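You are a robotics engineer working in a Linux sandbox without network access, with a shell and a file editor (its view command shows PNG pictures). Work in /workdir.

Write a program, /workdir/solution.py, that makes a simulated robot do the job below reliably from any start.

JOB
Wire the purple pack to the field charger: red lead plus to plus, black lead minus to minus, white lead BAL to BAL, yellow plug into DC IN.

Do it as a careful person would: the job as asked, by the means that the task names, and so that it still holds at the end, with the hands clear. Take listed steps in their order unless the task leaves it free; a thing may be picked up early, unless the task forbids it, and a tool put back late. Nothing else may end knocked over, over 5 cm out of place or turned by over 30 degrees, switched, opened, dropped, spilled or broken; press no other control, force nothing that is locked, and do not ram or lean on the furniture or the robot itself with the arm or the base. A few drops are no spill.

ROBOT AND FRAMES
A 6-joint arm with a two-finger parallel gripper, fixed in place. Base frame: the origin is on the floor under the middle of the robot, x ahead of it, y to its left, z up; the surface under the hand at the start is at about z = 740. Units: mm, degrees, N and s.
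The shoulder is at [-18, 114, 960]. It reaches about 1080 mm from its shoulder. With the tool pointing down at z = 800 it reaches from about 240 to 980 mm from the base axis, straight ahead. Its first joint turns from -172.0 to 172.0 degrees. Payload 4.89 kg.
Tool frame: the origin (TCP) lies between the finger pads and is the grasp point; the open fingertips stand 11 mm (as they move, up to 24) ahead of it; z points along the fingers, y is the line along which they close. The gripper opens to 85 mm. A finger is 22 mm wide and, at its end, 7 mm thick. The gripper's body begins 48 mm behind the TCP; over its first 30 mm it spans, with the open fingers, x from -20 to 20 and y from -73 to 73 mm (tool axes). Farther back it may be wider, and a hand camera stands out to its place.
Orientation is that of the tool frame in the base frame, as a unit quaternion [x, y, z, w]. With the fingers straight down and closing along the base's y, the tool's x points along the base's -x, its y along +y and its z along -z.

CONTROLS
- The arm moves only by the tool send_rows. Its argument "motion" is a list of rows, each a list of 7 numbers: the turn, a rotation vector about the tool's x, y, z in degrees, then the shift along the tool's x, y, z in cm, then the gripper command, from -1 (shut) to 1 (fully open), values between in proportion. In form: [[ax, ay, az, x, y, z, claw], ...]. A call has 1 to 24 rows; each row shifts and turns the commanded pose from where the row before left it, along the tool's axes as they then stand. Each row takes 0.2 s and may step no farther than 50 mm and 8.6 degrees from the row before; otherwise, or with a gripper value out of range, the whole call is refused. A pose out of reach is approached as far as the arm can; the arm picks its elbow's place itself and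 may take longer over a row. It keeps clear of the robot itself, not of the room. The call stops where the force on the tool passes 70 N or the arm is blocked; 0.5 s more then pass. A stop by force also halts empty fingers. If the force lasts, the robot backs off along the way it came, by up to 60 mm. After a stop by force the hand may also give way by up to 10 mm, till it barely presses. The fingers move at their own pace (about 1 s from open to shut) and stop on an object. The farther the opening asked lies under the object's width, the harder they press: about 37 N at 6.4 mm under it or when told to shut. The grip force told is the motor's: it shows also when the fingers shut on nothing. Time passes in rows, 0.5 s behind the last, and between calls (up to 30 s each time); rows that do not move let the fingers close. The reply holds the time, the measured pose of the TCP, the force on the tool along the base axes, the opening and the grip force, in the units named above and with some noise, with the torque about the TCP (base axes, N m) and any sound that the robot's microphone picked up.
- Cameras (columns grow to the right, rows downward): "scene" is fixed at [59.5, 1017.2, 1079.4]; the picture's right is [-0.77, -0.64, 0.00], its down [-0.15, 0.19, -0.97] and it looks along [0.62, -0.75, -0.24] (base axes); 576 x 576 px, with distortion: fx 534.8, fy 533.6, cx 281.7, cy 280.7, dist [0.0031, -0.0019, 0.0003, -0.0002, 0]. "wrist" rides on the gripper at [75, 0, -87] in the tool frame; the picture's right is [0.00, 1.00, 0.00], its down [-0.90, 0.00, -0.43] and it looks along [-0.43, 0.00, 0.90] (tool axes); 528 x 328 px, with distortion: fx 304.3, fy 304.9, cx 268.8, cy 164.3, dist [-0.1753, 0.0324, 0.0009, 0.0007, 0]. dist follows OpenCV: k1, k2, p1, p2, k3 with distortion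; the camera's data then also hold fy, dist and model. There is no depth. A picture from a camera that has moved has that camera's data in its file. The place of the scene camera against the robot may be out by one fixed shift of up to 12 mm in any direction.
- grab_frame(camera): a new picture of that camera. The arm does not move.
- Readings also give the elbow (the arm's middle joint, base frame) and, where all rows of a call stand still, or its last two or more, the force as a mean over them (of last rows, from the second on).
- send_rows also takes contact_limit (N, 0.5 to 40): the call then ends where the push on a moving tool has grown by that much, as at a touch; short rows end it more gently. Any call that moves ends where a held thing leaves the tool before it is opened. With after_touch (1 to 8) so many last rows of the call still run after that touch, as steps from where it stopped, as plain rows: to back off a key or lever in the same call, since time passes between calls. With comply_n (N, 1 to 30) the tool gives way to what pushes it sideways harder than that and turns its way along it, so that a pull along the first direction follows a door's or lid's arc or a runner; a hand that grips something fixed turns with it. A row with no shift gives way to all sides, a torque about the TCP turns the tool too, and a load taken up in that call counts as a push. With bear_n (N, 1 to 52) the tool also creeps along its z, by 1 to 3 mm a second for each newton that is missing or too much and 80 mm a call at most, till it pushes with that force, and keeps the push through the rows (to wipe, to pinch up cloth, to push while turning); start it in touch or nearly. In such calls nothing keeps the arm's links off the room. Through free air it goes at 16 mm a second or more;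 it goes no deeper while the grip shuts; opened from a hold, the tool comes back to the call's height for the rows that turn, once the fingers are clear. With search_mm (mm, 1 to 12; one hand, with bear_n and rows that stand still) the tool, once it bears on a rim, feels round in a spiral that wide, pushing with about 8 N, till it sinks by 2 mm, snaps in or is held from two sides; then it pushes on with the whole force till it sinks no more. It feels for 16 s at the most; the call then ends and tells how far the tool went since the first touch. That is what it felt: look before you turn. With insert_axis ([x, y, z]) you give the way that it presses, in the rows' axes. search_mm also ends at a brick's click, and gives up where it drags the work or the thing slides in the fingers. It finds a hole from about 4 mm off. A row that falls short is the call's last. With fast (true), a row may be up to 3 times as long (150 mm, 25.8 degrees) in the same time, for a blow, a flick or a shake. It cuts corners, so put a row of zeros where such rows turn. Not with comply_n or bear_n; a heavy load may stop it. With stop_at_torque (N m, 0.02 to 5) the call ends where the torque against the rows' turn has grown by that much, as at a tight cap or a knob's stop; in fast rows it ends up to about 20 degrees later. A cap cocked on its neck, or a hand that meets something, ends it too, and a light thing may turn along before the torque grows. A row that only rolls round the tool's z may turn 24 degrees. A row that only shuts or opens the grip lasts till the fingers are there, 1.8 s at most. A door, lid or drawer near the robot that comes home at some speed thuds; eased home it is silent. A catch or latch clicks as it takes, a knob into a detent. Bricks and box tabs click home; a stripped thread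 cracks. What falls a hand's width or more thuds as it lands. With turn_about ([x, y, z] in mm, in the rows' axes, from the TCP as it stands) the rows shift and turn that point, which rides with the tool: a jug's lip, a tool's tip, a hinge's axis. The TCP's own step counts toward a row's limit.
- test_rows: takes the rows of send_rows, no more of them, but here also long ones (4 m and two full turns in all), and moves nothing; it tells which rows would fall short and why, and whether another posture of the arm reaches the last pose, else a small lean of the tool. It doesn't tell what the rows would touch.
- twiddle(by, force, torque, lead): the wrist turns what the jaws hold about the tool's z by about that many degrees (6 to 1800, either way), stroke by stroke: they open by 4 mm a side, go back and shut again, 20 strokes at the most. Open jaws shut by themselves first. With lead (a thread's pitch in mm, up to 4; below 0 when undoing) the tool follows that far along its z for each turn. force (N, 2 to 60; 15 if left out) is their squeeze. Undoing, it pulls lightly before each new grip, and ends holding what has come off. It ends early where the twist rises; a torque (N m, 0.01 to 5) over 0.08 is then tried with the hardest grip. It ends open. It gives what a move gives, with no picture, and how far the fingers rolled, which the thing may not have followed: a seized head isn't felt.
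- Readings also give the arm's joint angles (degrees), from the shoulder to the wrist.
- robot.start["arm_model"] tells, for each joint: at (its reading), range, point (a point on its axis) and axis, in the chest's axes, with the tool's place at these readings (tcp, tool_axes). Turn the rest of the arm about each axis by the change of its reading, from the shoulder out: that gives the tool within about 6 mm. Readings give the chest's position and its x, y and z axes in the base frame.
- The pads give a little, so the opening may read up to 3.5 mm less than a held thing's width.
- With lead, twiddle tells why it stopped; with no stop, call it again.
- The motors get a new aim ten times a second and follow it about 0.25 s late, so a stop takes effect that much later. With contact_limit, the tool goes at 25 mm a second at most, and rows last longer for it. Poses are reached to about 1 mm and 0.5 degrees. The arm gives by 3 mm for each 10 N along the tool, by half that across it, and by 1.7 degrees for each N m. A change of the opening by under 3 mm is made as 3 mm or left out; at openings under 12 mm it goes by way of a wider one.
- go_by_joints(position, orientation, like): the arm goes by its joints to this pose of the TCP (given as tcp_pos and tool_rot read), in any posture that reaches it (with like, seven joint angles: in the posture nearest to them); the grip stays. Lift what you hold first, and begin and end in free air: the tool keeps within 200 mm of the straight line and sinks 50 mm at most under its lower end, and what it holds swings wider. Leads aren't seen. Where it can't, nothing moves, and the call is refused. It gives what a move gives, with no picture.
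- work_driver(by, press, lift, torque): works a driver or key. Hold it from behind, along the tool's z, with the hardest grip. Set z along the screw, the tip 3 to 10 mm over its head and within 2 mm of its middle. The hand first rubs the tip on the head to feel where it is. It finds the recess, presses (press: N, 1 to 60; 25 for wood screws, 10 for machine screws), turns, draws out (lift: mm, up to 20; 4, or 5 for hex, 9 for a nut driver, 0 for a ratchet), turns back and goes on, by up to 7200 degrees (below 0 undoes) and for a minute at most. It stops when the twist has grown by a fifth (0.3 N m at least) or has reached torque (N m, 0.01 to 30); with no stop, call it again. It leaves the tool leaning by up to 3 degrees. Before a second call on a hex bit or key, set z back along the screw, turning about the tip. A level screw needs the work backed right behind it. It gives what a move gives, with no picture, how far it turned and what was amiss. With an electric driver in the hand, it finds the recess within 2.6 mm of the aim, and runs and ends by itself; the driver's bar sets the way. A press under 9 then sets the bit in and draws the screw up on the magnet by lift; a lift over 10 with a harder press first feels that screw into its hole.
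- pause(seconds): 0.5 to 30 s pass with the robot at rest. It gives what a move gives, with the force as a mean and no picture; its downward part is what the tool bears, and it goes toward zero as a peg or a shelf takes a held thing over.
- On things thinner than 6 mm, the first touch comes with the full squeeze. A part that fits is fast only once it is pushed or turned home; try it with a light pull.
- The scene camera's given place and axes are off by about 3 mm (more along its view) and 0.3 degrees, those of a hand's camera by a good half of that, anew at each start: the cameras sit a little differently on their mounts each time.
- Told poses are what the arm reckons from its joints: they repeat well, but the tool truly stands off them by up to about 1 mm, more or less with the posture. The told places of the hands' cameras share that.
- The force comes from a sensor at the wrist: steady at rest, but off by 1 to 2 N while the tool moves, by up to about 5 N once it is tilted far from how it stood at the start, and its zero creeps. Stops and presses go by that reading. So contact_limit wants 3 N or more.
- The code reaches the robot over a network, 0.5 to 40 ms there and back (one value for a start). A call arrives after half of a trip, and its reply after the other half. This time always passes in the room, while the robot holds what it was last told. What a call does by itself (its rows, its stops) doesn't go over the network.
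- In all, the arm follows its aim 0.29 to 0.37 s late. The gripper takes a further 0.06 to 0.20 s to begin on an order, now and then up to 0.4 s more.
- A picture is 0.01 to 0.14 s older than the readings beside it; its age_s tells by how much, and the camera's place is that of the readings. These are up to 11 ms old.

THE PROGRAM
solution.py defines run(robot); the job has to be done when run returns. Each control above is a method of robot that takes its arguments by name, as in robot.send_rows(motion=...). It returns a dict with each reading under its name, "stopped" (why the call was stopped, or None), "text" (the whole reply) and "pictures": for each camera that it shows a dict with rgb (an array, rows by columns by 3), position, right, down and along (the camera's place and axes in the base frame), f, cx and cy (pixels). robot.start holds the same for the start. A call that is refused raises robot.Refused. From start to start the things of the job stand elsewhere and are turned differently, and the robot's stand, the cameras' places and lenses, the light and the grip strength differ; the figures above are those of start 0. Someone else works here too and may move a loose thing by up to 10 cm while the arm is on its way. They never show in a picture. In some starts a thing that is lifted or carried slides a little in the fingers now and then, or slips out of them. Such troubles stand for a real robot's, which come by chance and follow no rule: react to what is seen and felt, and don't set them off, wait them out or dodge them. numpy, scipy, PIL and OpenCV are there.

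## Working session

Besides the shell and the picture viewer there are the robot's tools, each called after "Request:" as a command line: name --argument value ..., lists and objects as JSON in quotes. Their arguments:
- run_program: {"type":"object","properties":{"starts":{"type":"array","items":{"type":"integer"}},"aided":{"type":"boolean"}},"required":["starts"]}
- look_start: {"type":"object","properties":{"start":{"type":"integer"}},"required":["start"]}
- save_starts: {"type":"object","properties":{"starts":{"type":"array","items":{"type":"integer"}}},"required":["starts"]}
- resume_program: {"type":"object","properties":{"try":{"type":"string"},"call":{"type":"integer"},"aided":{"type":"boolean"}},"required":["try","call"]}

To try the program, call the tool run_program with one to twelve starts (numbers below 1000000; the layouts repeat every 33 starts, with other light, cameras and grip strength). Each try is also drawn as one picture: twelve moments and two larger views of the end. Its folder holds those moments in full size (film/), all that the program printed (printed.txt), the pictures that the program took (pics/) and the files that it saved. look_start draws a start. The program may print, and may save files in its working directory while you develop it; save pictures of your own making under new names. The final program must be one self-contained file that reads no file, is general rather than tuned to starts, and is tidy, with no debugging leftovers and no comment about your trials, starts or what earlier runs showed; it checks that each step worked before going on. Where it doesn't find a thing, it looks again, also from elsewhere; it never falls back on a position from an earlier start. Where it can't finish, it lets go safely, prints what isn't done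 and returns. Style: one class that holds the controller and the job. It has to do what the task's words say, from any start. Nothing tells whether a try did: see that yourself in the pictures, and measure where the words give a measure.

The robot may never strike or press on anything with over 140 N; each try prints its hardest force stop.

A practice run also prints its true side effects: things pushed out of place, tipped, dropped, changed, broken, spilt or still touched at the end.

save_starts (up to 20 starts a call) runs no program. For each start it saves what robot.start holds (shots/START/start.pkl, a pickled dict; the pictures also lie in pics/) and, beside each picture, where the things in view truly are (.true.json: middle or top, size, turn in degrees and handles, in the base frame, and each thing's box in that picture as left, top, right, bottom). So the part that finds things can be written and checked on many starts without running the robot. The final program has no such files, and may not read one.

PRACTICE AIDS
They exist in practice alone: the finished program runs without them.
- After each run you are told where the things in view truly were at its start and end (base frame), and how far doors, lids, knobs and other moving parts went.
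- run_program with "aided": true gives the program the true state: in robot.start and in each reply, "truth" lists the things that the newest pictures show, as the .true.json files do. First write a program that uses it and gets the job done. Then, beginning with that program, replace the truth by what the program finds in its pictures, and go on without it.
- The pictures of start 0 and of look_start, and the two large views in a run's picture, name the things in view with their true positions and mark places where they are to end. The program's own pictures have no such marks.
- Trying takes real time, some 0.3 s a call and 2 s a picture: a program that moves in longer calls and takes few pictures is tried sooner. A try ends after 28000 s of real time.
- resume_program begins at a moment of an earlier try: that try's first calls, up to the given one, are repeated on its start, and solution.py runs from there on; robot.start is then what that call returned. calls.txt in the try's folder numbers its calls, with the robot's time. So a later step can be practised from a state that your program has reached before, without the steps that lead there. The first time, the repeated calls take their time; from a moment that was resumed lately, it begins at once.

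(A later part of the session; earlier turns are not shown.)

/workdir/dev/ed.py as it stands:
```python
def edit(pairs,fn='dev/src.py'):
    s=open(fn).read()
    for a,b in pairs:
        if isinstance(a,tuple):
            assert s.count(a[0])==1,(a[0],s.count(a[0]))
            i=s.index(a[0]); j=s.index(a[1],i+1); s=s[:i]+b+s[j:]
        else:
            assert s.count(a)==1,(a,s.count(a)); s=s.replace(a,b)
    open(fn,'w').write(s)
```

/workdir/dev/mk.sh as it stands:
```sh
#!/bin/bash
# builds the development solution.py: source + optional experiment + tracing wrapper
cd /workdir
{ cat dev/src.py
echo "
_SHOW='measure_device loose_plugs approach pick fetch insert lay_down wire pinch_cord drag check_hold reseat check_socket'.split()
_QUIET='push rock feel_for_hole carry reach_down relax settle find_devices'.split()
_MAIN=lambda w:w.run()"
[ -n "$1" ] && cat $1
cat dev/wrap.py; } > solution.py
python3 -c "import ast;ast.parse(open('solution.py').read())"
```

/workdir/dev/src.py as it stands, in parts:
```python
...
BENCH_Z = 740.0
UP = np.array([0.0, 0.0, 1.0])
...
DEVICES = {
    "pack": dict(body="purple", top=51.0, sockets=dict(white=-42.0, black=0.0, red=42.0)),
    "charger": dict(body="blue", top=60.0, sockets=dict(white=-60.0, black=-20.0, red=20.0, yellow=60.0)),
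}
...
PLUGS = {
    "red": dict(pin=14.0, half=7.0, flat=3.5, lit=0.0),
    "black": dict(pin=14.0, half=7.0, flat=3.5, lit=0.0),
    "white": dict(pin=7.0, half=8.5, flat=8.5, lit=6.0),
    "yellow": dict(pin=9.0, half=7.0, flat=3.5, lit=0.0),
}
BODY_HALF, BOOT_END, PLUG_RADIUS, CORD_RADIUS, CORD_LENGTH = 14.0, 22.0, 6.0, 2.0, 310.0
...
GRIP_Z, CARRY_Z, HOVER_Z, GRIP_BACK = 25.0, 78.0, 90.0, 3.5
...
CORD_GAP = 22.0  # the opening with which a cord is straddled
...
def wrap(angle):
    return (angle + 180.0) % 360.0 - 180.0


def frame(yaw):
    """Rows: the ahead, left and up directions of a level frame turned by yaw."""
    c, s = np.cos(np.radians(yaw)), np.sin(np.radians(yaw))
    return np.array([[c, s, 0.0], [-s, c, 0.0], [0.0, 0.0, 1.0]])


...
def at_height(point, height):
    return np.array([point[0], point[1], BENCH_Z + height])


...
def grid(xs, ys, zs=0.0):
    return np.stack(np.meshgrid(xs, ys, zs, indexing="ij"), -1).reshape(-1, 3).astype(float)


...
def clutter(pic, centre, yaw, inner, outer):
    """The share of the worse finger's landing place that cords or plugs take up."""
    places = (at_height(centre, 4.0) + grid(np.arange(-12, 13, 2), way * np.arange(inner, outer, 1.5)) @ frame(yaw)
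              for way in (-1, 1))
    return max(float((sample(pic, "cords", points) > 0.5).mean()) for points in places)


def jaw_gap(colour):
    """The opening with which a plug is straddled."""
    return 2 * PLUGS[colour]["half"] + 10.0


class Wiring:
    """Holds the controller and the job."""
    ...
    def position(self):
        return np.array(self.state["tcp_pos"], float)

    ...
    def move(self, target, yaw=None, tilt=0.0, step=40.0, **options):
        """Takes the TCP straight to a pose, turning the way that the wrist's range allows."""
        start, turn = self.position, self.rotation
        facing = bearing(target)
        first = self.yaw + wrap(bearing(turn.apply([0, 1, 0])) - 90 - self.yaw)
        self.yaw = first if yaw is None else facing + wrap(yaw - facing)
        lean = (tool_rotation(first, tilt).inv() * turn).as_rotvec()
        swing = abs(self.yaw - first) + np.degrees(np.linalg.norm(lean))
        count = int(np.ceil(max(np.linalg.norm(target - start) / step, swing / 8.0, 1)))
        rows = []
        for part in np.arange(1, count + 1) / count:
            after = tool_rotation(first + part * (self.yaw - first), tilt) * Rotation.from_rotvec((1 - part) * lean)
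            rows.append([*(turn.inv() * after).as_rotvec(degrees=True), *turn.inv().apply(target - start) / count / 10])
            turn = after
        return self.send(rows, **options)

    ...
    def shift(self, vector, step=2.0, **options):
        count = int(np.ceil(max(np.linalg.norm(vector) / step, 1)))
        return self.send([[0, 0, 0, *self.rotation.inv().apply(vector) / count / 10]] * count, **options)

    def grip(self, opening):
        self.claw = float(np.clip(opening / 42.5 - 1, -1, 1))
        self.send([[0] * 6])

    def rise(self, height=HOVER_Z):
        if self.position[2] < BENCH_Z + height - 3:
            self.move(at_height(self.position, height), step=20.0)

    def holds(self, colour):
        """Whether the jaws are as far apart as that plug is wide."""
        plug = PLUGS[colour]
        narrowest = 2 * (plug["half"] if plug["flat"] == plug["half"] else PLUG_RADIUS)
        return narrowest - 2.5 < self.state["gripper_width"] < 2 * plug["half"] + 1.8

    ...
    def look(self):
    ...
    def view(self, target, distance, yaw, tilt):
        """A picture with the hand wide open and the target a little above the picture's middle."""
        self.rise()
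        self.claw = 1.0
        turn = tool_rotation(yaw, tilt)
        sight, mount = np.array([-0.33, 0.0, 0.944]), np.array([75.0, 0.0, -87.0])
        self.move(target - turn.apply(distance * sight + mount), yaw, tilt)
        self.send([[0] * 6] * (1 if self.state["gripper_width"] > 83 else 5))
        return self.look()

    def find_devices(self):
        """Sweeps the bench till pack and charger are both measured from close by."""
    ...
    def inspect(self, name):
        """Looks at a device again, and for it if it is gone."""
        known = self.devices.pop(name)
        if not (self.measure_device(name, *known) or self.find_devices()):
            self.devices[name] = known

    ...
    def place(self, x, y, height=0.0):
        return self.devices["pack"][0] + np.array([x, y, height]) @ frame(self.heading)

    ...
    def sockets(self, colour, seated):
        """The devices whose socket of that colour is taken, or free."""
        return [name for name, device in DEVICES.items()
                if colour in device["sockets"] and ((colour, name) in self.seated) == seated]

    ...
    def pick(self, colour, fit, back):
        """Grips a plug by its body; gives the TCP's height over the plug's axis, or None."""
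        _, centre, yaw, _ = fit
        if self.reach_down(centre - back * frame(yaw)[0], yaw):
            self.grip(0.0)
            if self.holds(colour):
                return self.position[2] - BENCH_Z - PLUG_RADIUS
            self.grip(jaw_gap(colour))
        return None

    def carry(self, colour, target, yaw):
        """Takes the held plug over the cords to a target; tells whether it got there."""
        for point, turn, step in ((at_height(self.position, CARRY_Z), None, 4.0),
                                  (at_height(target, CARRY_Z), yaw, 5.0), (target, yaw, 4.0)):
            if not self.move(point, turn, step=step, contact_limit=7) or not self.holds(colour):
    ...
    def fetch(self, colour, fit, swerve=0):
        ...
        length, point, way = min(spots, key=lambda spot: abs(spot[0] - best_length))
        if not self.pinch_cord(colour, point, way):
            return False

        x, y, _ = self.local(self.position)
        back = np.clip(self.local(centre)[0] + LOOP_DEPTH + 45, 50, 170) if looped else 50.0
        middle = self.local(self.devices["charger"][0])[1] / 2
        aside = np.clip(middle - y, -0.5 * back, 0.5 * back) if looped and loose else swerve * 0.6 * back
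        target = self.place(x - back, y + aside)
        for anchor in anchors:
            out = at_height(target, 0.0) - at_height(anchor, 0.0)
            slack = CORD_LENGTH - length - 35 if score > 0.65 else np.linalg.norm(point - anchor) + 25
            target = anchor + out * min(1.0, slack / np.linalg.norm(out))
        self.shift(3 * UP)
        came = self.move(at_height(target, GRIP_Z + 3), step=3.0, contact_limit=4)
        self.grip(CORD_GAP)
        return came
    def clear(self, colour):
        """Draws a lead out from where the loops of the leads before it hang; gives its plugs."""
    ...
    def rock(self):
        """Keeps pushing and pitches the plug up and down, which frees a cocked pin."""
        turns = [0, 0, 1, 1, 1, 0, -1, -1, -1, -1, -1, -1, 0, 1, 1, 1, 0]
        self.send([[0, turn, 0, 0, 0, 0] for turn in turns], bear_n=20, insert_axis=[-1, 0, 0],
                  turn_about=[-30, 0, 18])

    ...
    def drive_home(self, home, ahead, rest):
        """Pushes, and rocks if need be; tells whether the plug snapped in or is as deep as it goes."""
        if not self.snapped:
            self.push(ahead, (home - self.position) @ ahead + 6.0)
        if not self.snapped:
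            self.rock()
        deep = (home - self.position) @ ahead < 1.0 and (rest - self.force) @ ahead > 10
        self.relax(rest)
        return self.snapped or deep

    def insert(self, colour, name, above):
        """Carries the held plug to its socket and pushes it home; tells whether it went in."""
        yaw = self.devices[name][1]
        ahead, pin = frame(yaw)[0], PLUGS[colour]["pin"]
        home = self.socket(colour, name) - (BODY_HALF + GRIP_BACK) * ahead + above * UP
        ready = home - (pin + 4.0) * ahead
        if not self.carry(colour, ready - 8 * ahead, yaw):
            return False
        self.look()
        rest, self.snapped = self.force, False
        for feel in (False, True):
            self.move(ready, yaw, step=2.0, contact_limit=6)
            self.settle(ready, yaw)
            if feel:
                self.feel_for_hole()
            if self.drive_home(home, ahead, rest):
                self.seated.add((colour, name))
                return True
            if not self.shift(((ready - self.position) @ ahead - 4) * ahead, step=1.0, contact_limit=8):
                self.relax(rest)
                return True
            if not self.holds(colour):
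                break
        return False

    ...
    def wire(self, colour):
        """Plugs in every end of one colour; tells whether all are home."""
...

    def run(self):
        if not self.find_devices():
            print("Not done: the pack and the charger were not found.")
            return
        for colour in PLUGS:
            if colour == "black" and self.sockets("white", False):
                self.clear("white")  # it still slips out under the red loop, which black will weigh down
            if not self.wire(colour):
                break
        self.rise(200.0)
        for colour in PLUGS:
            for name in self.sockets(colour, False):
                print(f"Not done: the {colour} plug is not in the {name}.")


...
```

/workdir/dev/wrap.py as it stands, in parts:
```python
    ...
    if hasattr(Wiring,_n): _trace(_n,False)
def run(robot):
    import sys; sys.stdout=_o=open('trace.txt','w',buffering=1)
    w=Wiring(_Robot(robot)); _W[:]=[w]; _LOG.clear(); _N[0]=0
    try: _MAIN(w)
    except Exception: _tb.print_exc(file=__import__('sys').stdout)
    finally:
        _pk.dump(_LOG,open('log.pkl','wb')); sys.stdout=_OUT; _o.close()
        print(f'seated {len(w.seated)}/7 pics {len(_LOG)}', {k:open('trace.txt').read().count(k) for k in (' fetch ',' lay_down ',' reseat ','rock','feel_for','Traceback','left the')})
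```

View /workdir/dev/m.png

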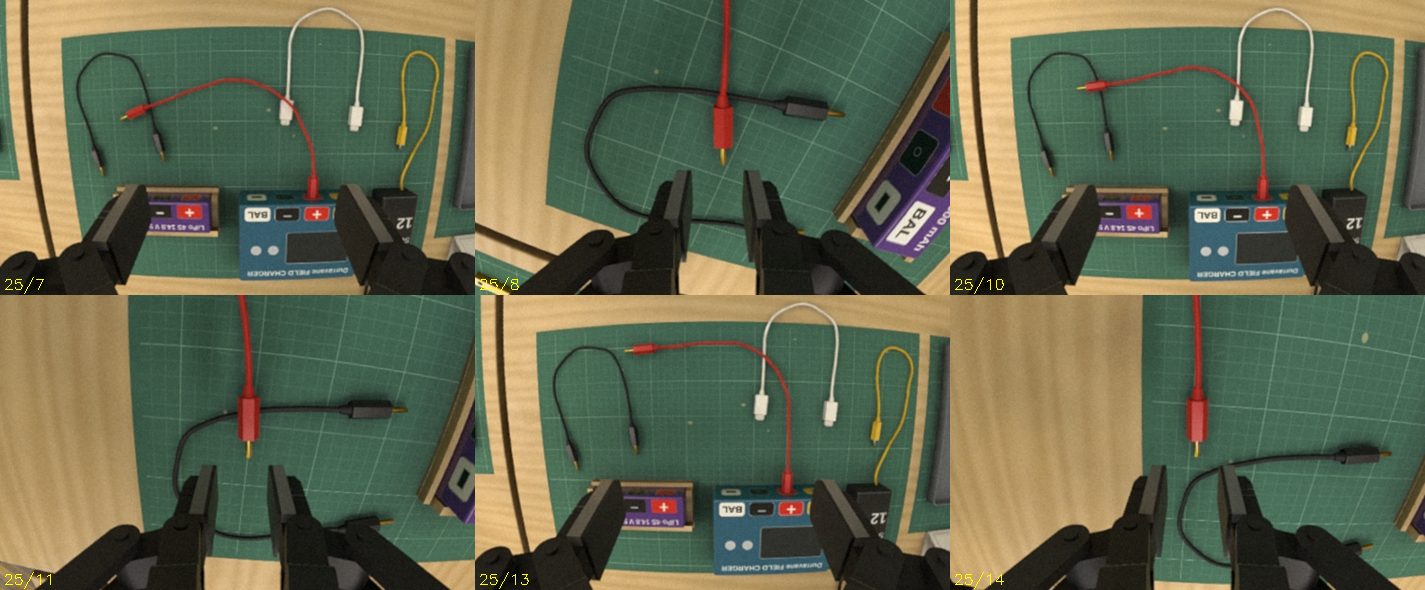

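```bash
cd /workdir; cat > /tmp/e.py <<'E'
import sys; sys.path.insert(0,'dev')
from ed import edit
edit([
('grid(np.arange(-12, 13, 2), way','grid(np.arange(-14, 13, 2), way'),
('self.yaw = first if yaw is None else facing + wrap(yaw - facing)','self.yaw = first if yaw is None else facing + np.clip(wrap(yaw - facing), -170, 170)'),
('target = self.place(x - back, y + aside)','target = self.place(max(x - back, -400.0), y + aside)'),
('''        self.look()
        rest, self.snapped = self.force, False
''','''        rest, self.snapped = self.force, False
'''),
('''        if not self.snapped:
            self.rock()
''','''        if not self.snapped and (home - self.position) @ ahead < 12.0:
            self.rock()
'''),
('''            if self.holds(colour):
                return self.position[2] - BENCH_Z - PLUG_RADIUS
            self.grip(jaw_gap(colour))
        return None
''','''            if self.holds(colour):
                return self.position[2] - BENCH_Z - PLUG_RADIUS
            on_edge = abs(self.state["gripper_width"] - 2 * PLUG_RADIUS) < 2.0
            self.grip(jaw_gap(colour))
            if on_edge:
                self.shift(11 * UP)
                self.shift(20 * frame(yaw)[1], contact_limit=4)  # tips a flat plug back onto its face
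        return None
'''),
(('    def run(self):','def run(robot)'),'''    def wire_all(self):
        for colour in PLUGS:
            if colour == "black" and self.sockets(colour, False):
                self.clear("white")  # it still slips out under the red loop, which black will weigh down
            if not self.wire(colour):
                return

    def withdraw(self):
        """Sets down whatever is still held and takes the hand clear."""
        if self.claw == -1.0:
            self.move(at_height(self.position, GRIP_Z), step=3.0, contact_limit=4)
            self.grip(CORD_GAP + 5)
        self.rise(220.0)

    def undone(self):
        return [f"the {colour} plug in the {name}" for colour in PLUGS for name in self.sockets(colour, False)]

    def run(self):
        try:
            if not self.find_devices():
                print("The pack and the charger were not both found.")
            for _ in range(2):
                if len(self.devices) == len(DEVICES) and self.undone():
                    self.wire_all()
                    self.inspect("pack")
        except self.robot.Refused as refusal:
            print("A move was refused:", refusal)
        self.withdraw()
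        print("Not done: " + ", ".join(self.undone()) + "." if self.undone() else "All seven plugs are home.")


'''),
])
edit([("_QUIET='push","_QUIET='rise push")],'dev/mk.sh')
edit([("def run(robot):\n","""_carry=Wiring.carry
def _carry2(self,*a):
    ok=_carry(self,*a); _STACK.append('pre'); self.look(); _STACK.pop()
    T=[t for t in (_TRUTH[0] or []) if t['name']==a[0]+' plug']
    if T:
        t=min(T,key=lambda t:np.linalg.norm(t['centre']-self.position+[0,0,19])); e=frame(self.yaw)@(t['centre']-self.position)+[22-(36+PLUGS[a[0]]['pin'])/2-GRIP_BACK,0,19]
        if not ok or np.abs(e).max()>2.4 or abs(t['tilt']-90)>3: print('  INHAND',ok,a[0],np.round(e,1),t['tilt'],'w',self.state['gripper_width'])
    return ok
Wiring.carry=_carry2
def run(robot):
"""),
("{k:open('trace.txt').read().count(k) for k in (' fetch ',' lay_down ',' reseat ','rock','feel_for','Traceback','left the')}","*[f'{k.strip()}={n}' for k in ('fetch [a-z]',' lay_down [a-z]',' reseat [a-z]','rock','feel_for','Traceback','left the','INHAND','approach .* None','pick .* None','fetch .* False') for n in [len(__import__('re').findall(k,open('trace.txt').read()))] if n]"),
],'dev/wrap.py')
E
python3 /tmp/e.py && dev/mk.sh
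```

```text
(no output)
```

Request:
run_program --starts '[36,38,39,40,42,44,45,49,50,51]' --aided true

```text
start 36: the program ran to its end; ended at 370 s after 228 calls; force stops 0; side effects: none; picture: runs/016_start36/film.png
truly, at the start (base frame, mm): white lead middle [510.0, 520.0, 743.0]; white plug middle [570.0, 611.0, 746.0], turned -62.0 degrees; white plug middle [617.0, 522.0, 747.0], turned -59.0 degrees; red lead middle [556.0, 459.0, 744.0]; red plug middle [667.0, 446.0, 746.0], turned -124.0 degrees; red plug middle [609.0, 360.0, 746.0], turned -124.0 degrees; black lead middle [609.0, 245.0, 742.0]; black plug middle [697.0, 314.0, 746.0], turned -80.0 degrees; black plug middle [715.0, 212.0, 746.0], turned -80.0 degrees; yellow supply lead middle [608.0, 704.0, 743.0]; yellow plug middle [633.0, 659.0, 746.0], turned -93.0 degrees
truly, at the end (base frame, mm): white lead middle [646.0, 371.0, 758.0]; white plug middle [735.0, 460.0, 772.0], turned -90.0 degrees; white plug middle [735.0, 283.0, 772.0], turned -90.0 degrees; red lead middle [646.0, 453.0, 756.0]; red plug middle [738.0, 540.0, 772.0], turned -90.0 degrees; red plug middle [739.0, 367.0, 772.0], turned -90.0 degrees; black lead middle [647.0, 412.0, 757.0]; black plug middle [738.0, 500.0, 772.0], turned -90.0 degrees; black plug middle [739.0, 325.0, 772.0], turned -90.0 degrees; yellow supply lead middle [650.0, 636.0, 750.0]; yellow plug middle [735.0, 580.0, 772.0], turned -90.0 degrees; purple hard-case pack middle [772.0, 325.0, 767.0], turned -90.0 degrees; green receiver battery middle [658.0, 0.0, 755.0], turned -6.0 degrees
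seated 7/7 pics 37 fetch [a-z]=2 INHAND=3

start 38: the program ran to its end; ended at 397 s after 236 calls; force stops 0; side effects: none; picture: runs/016_start38/film.png
truly, at the start (base frame, mm): white lead middle [524.0, 460.0, 742.0]; white plug middle [626.0, 499.0, 746.0], turned -97.0 degrees; white plug middle [612.0, 396.0, 746.0], turned -97.0 degrees; red lead middle [481.0, 356.0, 744.0]; red plug middle [561.0, 436.0, 746.0], turned -70.0 degrees; red plug middle [588.0, 346.0, 746.0], turned -67.0 degrees; black lead middle [522.0, 247.0, 742.0]; black plug middle [626.0, 289.0, 746.0], turned -95.0 degrees; black plug middle [616.0, 185.0, 746.0], turned -95.0 degrees; yellow supply lead middle [576.0, 710.0, 743.0]; yellow plug middle [630.0, 696.0, 746.0], turned -89.0 degrees
truly, at the end (base frame, mm): white lead middle [596.0, 371.0, 759.0]; white plug middle [685.0, 460.0, 772.0], turned -90.0 degrees; white plug middle [685.0, 283.0, 772.0], turned -90.0 degrees; red lead middle [596.0, 453.0, 756.0]; red plug middle [688.0, 540.0, 772.0], turned -90.0 degrees; red plug middle [689.0, 367.0, 772.0], turned -90.0 degrees; black lead middle [596.0, 412.0, 758.0]; black plug middle [688.0, 500.0, 772.0], turned -90.0 degrees; black plug middle [689.0, 325.0, 772.0], turned -90.0 degrees; yellow supply lead middle [600.0, 631.0, 750.0]; yellow plug middle [685.0, 580.0, 772.0], turned -90.0 degrees; purple hard-case pack middle [722.0, 325.0, 767.0], turned -90.0 degrees; green receiver battery middle [608.0, 0.0, 755.0], turned -6.0 degrees; orange receiver middle [508.0, 0.0, 748.0], turned -170.0 degrees
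seated 7/7 pics 38 fetch [a-z]=2 rock=1

start 39: the program ran to its end; ended at 362 s after 210 calls; force stops 0; side effects: none; picture: runs/016_start39/film.png
truly, at the start (base frame, mm): white lead middle [500.0, 461.0, 744.0]; white plug middle [599.0, 503.0, 746.0], turned -95.0 degrees; white plug middle [590.0, 400.0, 746.0], turned -95.0 degrees; red lead middle [557.0, 401.0, 742.0]; red plug middle [648.0, 466.0, 746.0], turned -82.0 degrees; red plug middle [663.0, 363.0, 746.0], turned -82.0 degrees; black lead middle [541.0, 251.0, 742.0]; black plug middle [643.0, 297.0, 746.0], turned -94.0 degrees; black plug middle [637.0, 193.0, 746.0], turned -94.0 degrees; yellow supply lead middle [630.0, 684.0, 743.0]; yellow plug middle [692.0, 644.0, 746.0], turned -84.0 degrees
truly, at the end (base frame, mm): white lead middle [646.0, 371.0, 759.0]; white plug middle [734.0, 461.0, 772.0], turned -90.0 degrees; white plug middle [735.0, 283.0, 772.0], turned -90.0 degrees; red lead middle [646.0, 453.0, 756.0]; red plug middle [738.0, 540.0, 772.0], turned -90.0 degrees; red plug middle [739.0, 367.0, 772.0], turned -90.0 degrees; black lead middle [646.0, 413.0, 758.0]; black plug middle [738.0, 500.0, 772.0], turned -90.0 degrees; black plug middle [739.0, 325.0, 772.0], turned -90.0 degrees; yellow supply lead middle [649.0, 644.0, 750.0]; yellow plug middle [735.0, 580.0, 772.0], turned -90.0 degrees; purple hard-case pack middle [772.0, 325.0, 767.0], turned -90.0 degrees; green receiver battery middle [658.0, 0.0, 755.0], turned -6.0 degrees
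seated 7/7 pics 36 fetch [a-z]=1

start 40: the program ran to its end; ended at 394 s after 232 calls; force stops 0; side effects: none; picture: runs/016_start40/film.png
truly, at the start (base frame, mm): white lead middle [542.0, 518.0, 742.0]; white plug middle [617.0, 597.0, 746.0], turned -72.0 degrees; white plug middle [649.0, 498.0, 746.0], turned -72.0 degrees; red lead middle [561.0, 333.0, 744.0]; red plug middle [672.0, 348.0, 746.0], turned -110.0 degrees; red plug middle [637.0, 250.0, 746.0], turned -109.0 degrees; black lead middle [582.0, 266.0, 742.0]; black plug middle [690.0, 296.0, 746.0], turned -102.0 degrees; black plug middle [668.0, 194.0, 746.0], turned -102.0 degrees; yellow supply lead middle [613.0, 702.0, 743.0]; yellow plug middle [649.0, 668.0, 746.0], turned -89.0 degrees; black servo middle [538.0, -90.0, 762.0], turned -82.0 degrees; red switch unit middle [448.0, -100.0, 752.0], turned -78.0 degrees; black servo middle [608.0, -90.0, 762.0], turned 84.0 degrees; yellow battery keeper middle [453.0, -5.0, 744.0], turned -96.0 degrees; orange receiver middle [558.0, 0.0, 748.0], turned -170.0 degrees
truly, at the end (base frame, mm): white lead middle [646.0, 371.0, 759.0]; white plug middle [734.0, 460.0, 772.0], turned -90.0 degrees; white plug middle [735.0, 283.0, 772.0], turned -90.0 degrees; red lead middle [646.0, 454.0, 756.0]; red plug middle [738.0, 540.0, 772.0], turned -90.0 degrees; red plug middle [739.0, 367.0, 772.0], turned -90.0 degrees; black lead middle [646.0, 413.0, 757.0]; black plug middle [738.0, 500.0, 772.0], turned -90.0 degrees; black plug middle [739.0, 325.0, 772.0], turned -90.0 degrees; yellow supply lead middle [650.0, 635.0, 750.0]; yellow plug middle [735.0, 580.0, 772.0], turned -90.0 degrees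; purple hard-case pack middle [772.0, 325.0, 767.0], turned -90.0 degrees; green receiver battery middle [658.0, 0.0, 755.0], turned -6.0 degrees; orange receiver middle [558.0, 0.0, 748.0], turned -170.0 degrees
seated 7/7 pics 37 fetch [a-z]=1 lay_down [a-z]=1 INHAND=5

start 42: the program ran to its end; ended at 397 s after 235 calls; force stops 0; side effects: none; picture: runs/016_start42/film.png
truly, at the start (base frame, mm): white lead middle [505.0, 497.0, 742.0]; white plug middle [611.0, 522.0, 746.0], turned -105.0 degrees; white plug middle [584.0, 422.0, 746.0], turned -105.0 degrees; red lead middle [513.0, 288.0, 742.0]; red plug middle [596.0, 364.0, 746.0], turned -75.0 degrees; red plug middle [623.0, 263.0, 746.0], turned -75.0 degrees; black lead middle [630.0, 152.0, 742.0]; black plug middle [704.0, 236.0, 746.0], turned -69.0 degrees; black plug middle [741.0, 138.0, 746.0], turned -69.0 degrees; yellow supply lead middle [618.0, 717.0, 743.0]; yellow plug middle [658.0, 692.0, 746.0], turned -94.0 degrees
truly, at the end (base frame, mm): white lead middle [646.0, 372.0, 759.0]; white plug middle [735.0, 460.0, 772.0], turned -90.0 degrees; white plug middle [735.0, 283.0, 771.0], turned -90.0 degrees; red lead middle [646.0, 453.0, 756.0]; red plug middle [738.0, 540.0, 772.0], turned -90.0 degrees; red plug middle [739.0, 367.0, 772.0], turned -90.0 degrees; black lead middle [662.0, 404.0, 767.0]; black plug middle [739.0, 325.0, 772.0], turned -90.0 degrees; black plug middle [738.0, 500.0, 772.0], turned -90.0 degrees; yellow supply lead middle [650.0, 630.0, 750.0]; yellow plug middle [735.0, 580.0, 772.0], turned -90.0 degrees; purple hard-case pack middle [772.0, 325.0, 767.0], turned -90.0 degrees; green receiver battery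 middle [658.0, 0.0, 755.0], turned -6.0 degrees
seated 7/7 pics 41 fetch [a-z]=1

start 44: the program ran to its end; ended at 387 s after 232 calls; force stops 0; side effects: none; picture: runs/016_start44/film.png
truly, at the start (base frame, mm): white lead middle [512.0, 599.0, 742.0]; white plug middle [620.0, 613.0, 746.0], turned -111.0 degrees; white plug middle [582.0, 516.0, 746.0], turned -111.0 degrees; red lead middle [546.0, 420.0, 742.0]; red plug middle [654.0, 450.0, 746.0], turned -102.0 degrees; red plug middle [632.0, 348.0, 746.0], turned -102.0 degrees; black lead middle [553.0, 175.0, 742.0]; black plug middle [624.0, 261.0, 746.0], turned -67.0 degrees; black plug middle [664.0, 165.0, 746.0], turned -67.0 degrees; yellow supply lead middle [565.0, 704.0, 743.0]; yellow plug middle [605.0, 676.0, 746.0], turned -88.0 degrees
truly, at the end (base frame, mm): white lead middle [596.0, 371.0, 759.0]; white plug middle [685.0, 460.0, 772.0], turned -90.0 degrees; white plug middle [685.0, 284.0, 772.0], turned -90.0 degrees; red lead middle [596.0, 454.0, 756.0]; red plug middle [688.0, 540.0, 772.0], turned -90.0 degrees; red plug middle [689.0, 367.0, 772.0], turned -90.0 degrees; black lead middle [596.0, 413.0, 757.0]; black plug middle [688.0, 500.0, 772.0], turned -90.0 degrees; black plug middle [689.0, 325.0, 772.0], turned -90.0 degrees; yellow supply lead middle [600.0, 632.0, 750.0]; yellow plug middle [685.0, 580.0, 772.0], turned -90.0 degrees; purple hard-case pack middle [722.0, 325.0, 767.0], turned -90.0 degrees; green receiver battery middle [608.0, 0.0, 755.0], turned -6.0 degrees; orange receiver middle [508.0, 0.0, 748.0], turned -170.0 degrees
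seated 7/7 pics 37 fetch [a-z]=2 INHAND=4

start 45: the program ran to its end; ended at 370 s after 218 calls; force stops 0; side effects: none; picture: runs/016_start45/film.png
truly, at the start (base frame, mm): white lead middle [527.0, 471.0, 742.0]; white plug middle [622.0, 523.0, 746.0], turned -90.0 degrees; white plug middle [623.0, 419.0, 746.0], turned -90.0 degrees; red lead middle [498.0, 397.0, 744.0]; red plug middle [592.0, 458.0, 746.0], turned -84.0 degrees; red plug middle [601.0, 355.0, 746.0], turned -85.0 degrees; black lead middle [502.0, 252.0, 742.0]; black plug middle [603.0, 300.0, 746.0], turned -92.0 degrees; black plug middle [600.0, 196.0, 746.0], turned -92.0 degrees; yellow supply lead middle [559.0, 720.0, 743.0]; yellow plug middle [582.0, 698.0, 746.0], turned -86.0 degrees
truly, at the end (base frame, mm): white lead middle [596.0, 372.0, 759.0]; white plug middle [684.0, 460.0, 772.0], turned -90.0 degrees; white plug middle [685.0, 284.0, 772.0], turned -90.0 degrees; red lead middle [596.0, 454.0, 756.0]; red plug middle [688.0, 540.0, 772.0], turned -90.0 degrees; red plug middle [689.0, 367.0, 772.0], turned -90.0 degrees; black lead middle [596.0, 413.0, 757.0]; black plug middle [688.0, 500.0, 772.0], turned -90.0 degrees; black plug middle [689.0, 325.0, 772.0], turned -90.0 degrees; yellow supply lead middle [601.0, 632.0, 750.0]; yellow plug middle [685.0, 580.0, 772.0], turned -90.0 degrees; purple hard-case pack middle [722.0, 325.0, 767.0], turned -90.0 degrees; green receiver battery middle [608.0, 0.0, 755.0], turned -6.0 degrees; orange receiver middle [508.0, 0.0, 748.0], turned -170.0 degrees
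seated 7/7 pics 36 fetch [a-z]=1

start 49: the program ran to its end; ended at 441 s after 273 calls; force stops 0; side effects: none; picture: runs/016_start49/film.png
truly, at the start (base frame, mm): white lead middle [527.0, 554.0, 742.0]; white plug middle [589.0, 638.0, 746.0], turned -61.0 degrees; white plug middle [640.0, 547.0, 746.0], turned -61.0 degrees; red lead middle [507.0, 406.0, 742.0]; red plug middle [562.0, 504.0, 746.0], turned -57.0 degrees; red plug middle [619.0, 417.0, 746.0], turned -57.0 degrees; black lead middle [537.0, 273.0, 742.0]; black plug middle [629.0, 336.0, 746.0], turned -83.0 degrees; black plug middle [642.0, 233.0, 746.0], turned -83.0 degrees; yellow supply lead middle [574.0, 748.0, 743.0]; yellow plug middle [628.0, 719.0, 746.0], turned -89.0 degrees; yellow battery keeper middle [403.0, 45.0, 744.0], turned -96.0 degrees; orange receiver middle [508.0, 50.0, 748.0], turned -170.0 degrees
truly, at the end (base frame, mm): white lead middle [597.0, 427.0, 760.0]; white plug middle [685.0, 510.0, 772.0], turned -90.0 degrees; white plug middle [685.0, 333.0, 772.0], turned -90.0 degrees; red lead middle [597.0, 504.0, 756.0]; red plug middle [688.0, 590.0, 772.0], turned -90.0 degrees; red plug middle [689.0, 417.0, 772.0], turned -90.0 degrees; black lead middle [596.0, 461.0, 758.0]; black plug middle [688.0, 550.0, 772.0], turned -90.0 degrees; black plug middle [689.0, 375.0, 772.0], turned -90.0 degrees; yellow supply lead middle [599.0, 685.0, 750.0]; yellow plug middle [685.0, 630.0, 772.0], turned -90.0 degrees; purple hard-case pack middle [722.0, 375.0, 767.0], turned -90.0 degrees; green receiver battery middle [608.0, 50.0, 755.0], turned -6.0 degrees; orange receiver middle [508.0, 50.0, 748.0], turned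 -170.0 degrees
seated 7/7 pics 45 fetch [a-z]=3 lay_down [a-z]=1 feel_for=1 INHAND=2

start 50: the program ran to its end; ended at 409 s after 238 calls; force stops 0; side effects: none; picture: runs/016_start50/film.png
truly, at the start (base frame, mm): white lead middle [441.0, 467.0, 742.0]; white plug middle [471.0, 571.0, 746.0], turned -44.0 degrees; white plug middle [545.0, 499.0, 746.0], turned -44.0 degrees; red lead middle [536.0, 374.0, 744.0]; red plug middle [595.0, 470.0, 746.0], turned -60.0 degrees; red plug middle [648.0, 380.0, 746.0], turned -59.0 degrees; black lead middle [611.0, 345.0, 742.0]; black plug middle [649.0, 450.0, 746.0], turned -48.0 degrees; black plug middle [719.0, 373.0, 746.0], turned -48.0 degrees; yellow supply lead middle [407.0, 623.0, 743.0]; yellow plug middle [461.0, 652.0, 746.0], turned -45.0 degrees; yellow battery keeper middle [783.0, -1.0, 744.0], turned -51.0 degrees
truly, at the end (base frame, mm): white lead middle [655.0, 401.0, 759.0]; white plug middle [654.0, 526.0, 772.0], turned -45.0 degrees; white plug middle [780.0, 402.0, 772.0], turned -45.0 degrees; red lead middle [596.0, 459.0, 756.0]; red plug middle [600.0, 585.0, 772.0], turned -45.0 degrees; red plug middle [723.0, 464.0, 772.0], turned -45.0 degrees; black lead middle [625.0, 431.0, 757.0]; black plug middle [628.0, 557.0, 772.0], turned -45.0 degrees; black plug middle [752.0, 434.0, 772.0], turned -45.0 degrees; yellow supply lead middle [472.0, 588.0, 750.0]; yellow plug middle [569.0, 612.0, 772.0], turned -45.0 degrees; purple hard-case pack middle [776.0, 458.0, 767.0], turned -45.0 degrees; green receiver battery middle [925.0, 147.0, 755.0], turned 39.0 degrees
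seated 7/7 pics 39 fetch [a-z]=3 fetch .* False=1

start 51: the program ran to its end; ended at 399 s after 241 calls; force stops 0; side effects: none; picture: runs/016_start51/film.png
truly, at the start (base frame, mm): white lead middle [586.0, 60.0, 742.0]; white plug middle [675.0, 122.0, 746.0], turned -83.0 degrees; white plug middle [687.0, 19.0, 746.0], turned -83.0 degrees; red lead middle [646.0, -112.0, 744.0]; red plug middle [741.0, -52.0, 746.0], turned -85.0 degrees; red plug middle [750.0, -156.0, 746.0], turned -85.0 degrees; black lead middle [617.0, -153.0, 742.0]; black plug middle [722.0, -108.0, 746.0], turned -91.0 degrees; black plug middle [711.0, -211.0, 746.0], turned -94.0 degrees; yellow supply lead middle [654.0, 304.0, 743.0]; yellow plug middle [669.0, 257.0, 746.0], turned -86.0 degrees; purple hard-case pack middle [822.0, -75.0, 767.0], turned -90.0 degrees; orange receiver middle [608.0, -400.0, 748.0], turned -170.0 degrees; green receiver battery middle [708.0, -400.0, 755.0], turned -6.0 degrees; yellow battery keeper middle [503.0, -405.0, 744.0], turned -96.0 degrees
truly, at the end (base frame, mm): white lead middle [697.0, -28.0, 759.0]; white plug middle [784.0, 61.0, 772.0], turned -90.0 degrees; white plug middle [785.0, -117.0, 772.0], turned -90.0 degrees; red lead middle [696.0, 53.0, 756.0]; red plug middle [788.0, 140.0, 772.0], turned -90.0 degrees; red plug middle [789.0, -33.0, 772.0], turned -90.0 degrees; black lead middle [697.0, 12.0, 758.0]; black plug middle [788.0, 100.0, 772.0], turned -90.0 degrees; black plug middle [789.0, -75.0, 772.0], turned -90.0 degrees; yellow supply lead middle [700.0, 243.0, 750.0]; yellow plug middle [785.0, 181.0, 772.0], turned -91.0 degrees; purple hard-case pack middle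 [822.0, -75.0, 767.0], turned -90.0 degrees; green receiver battery middle [708.0, -400.0, 755.0], turned -6.0 degrees
seated 7/7 pics 39 fetch [a-z]=1 lay_down [a-z]=2 INHAND=3
```

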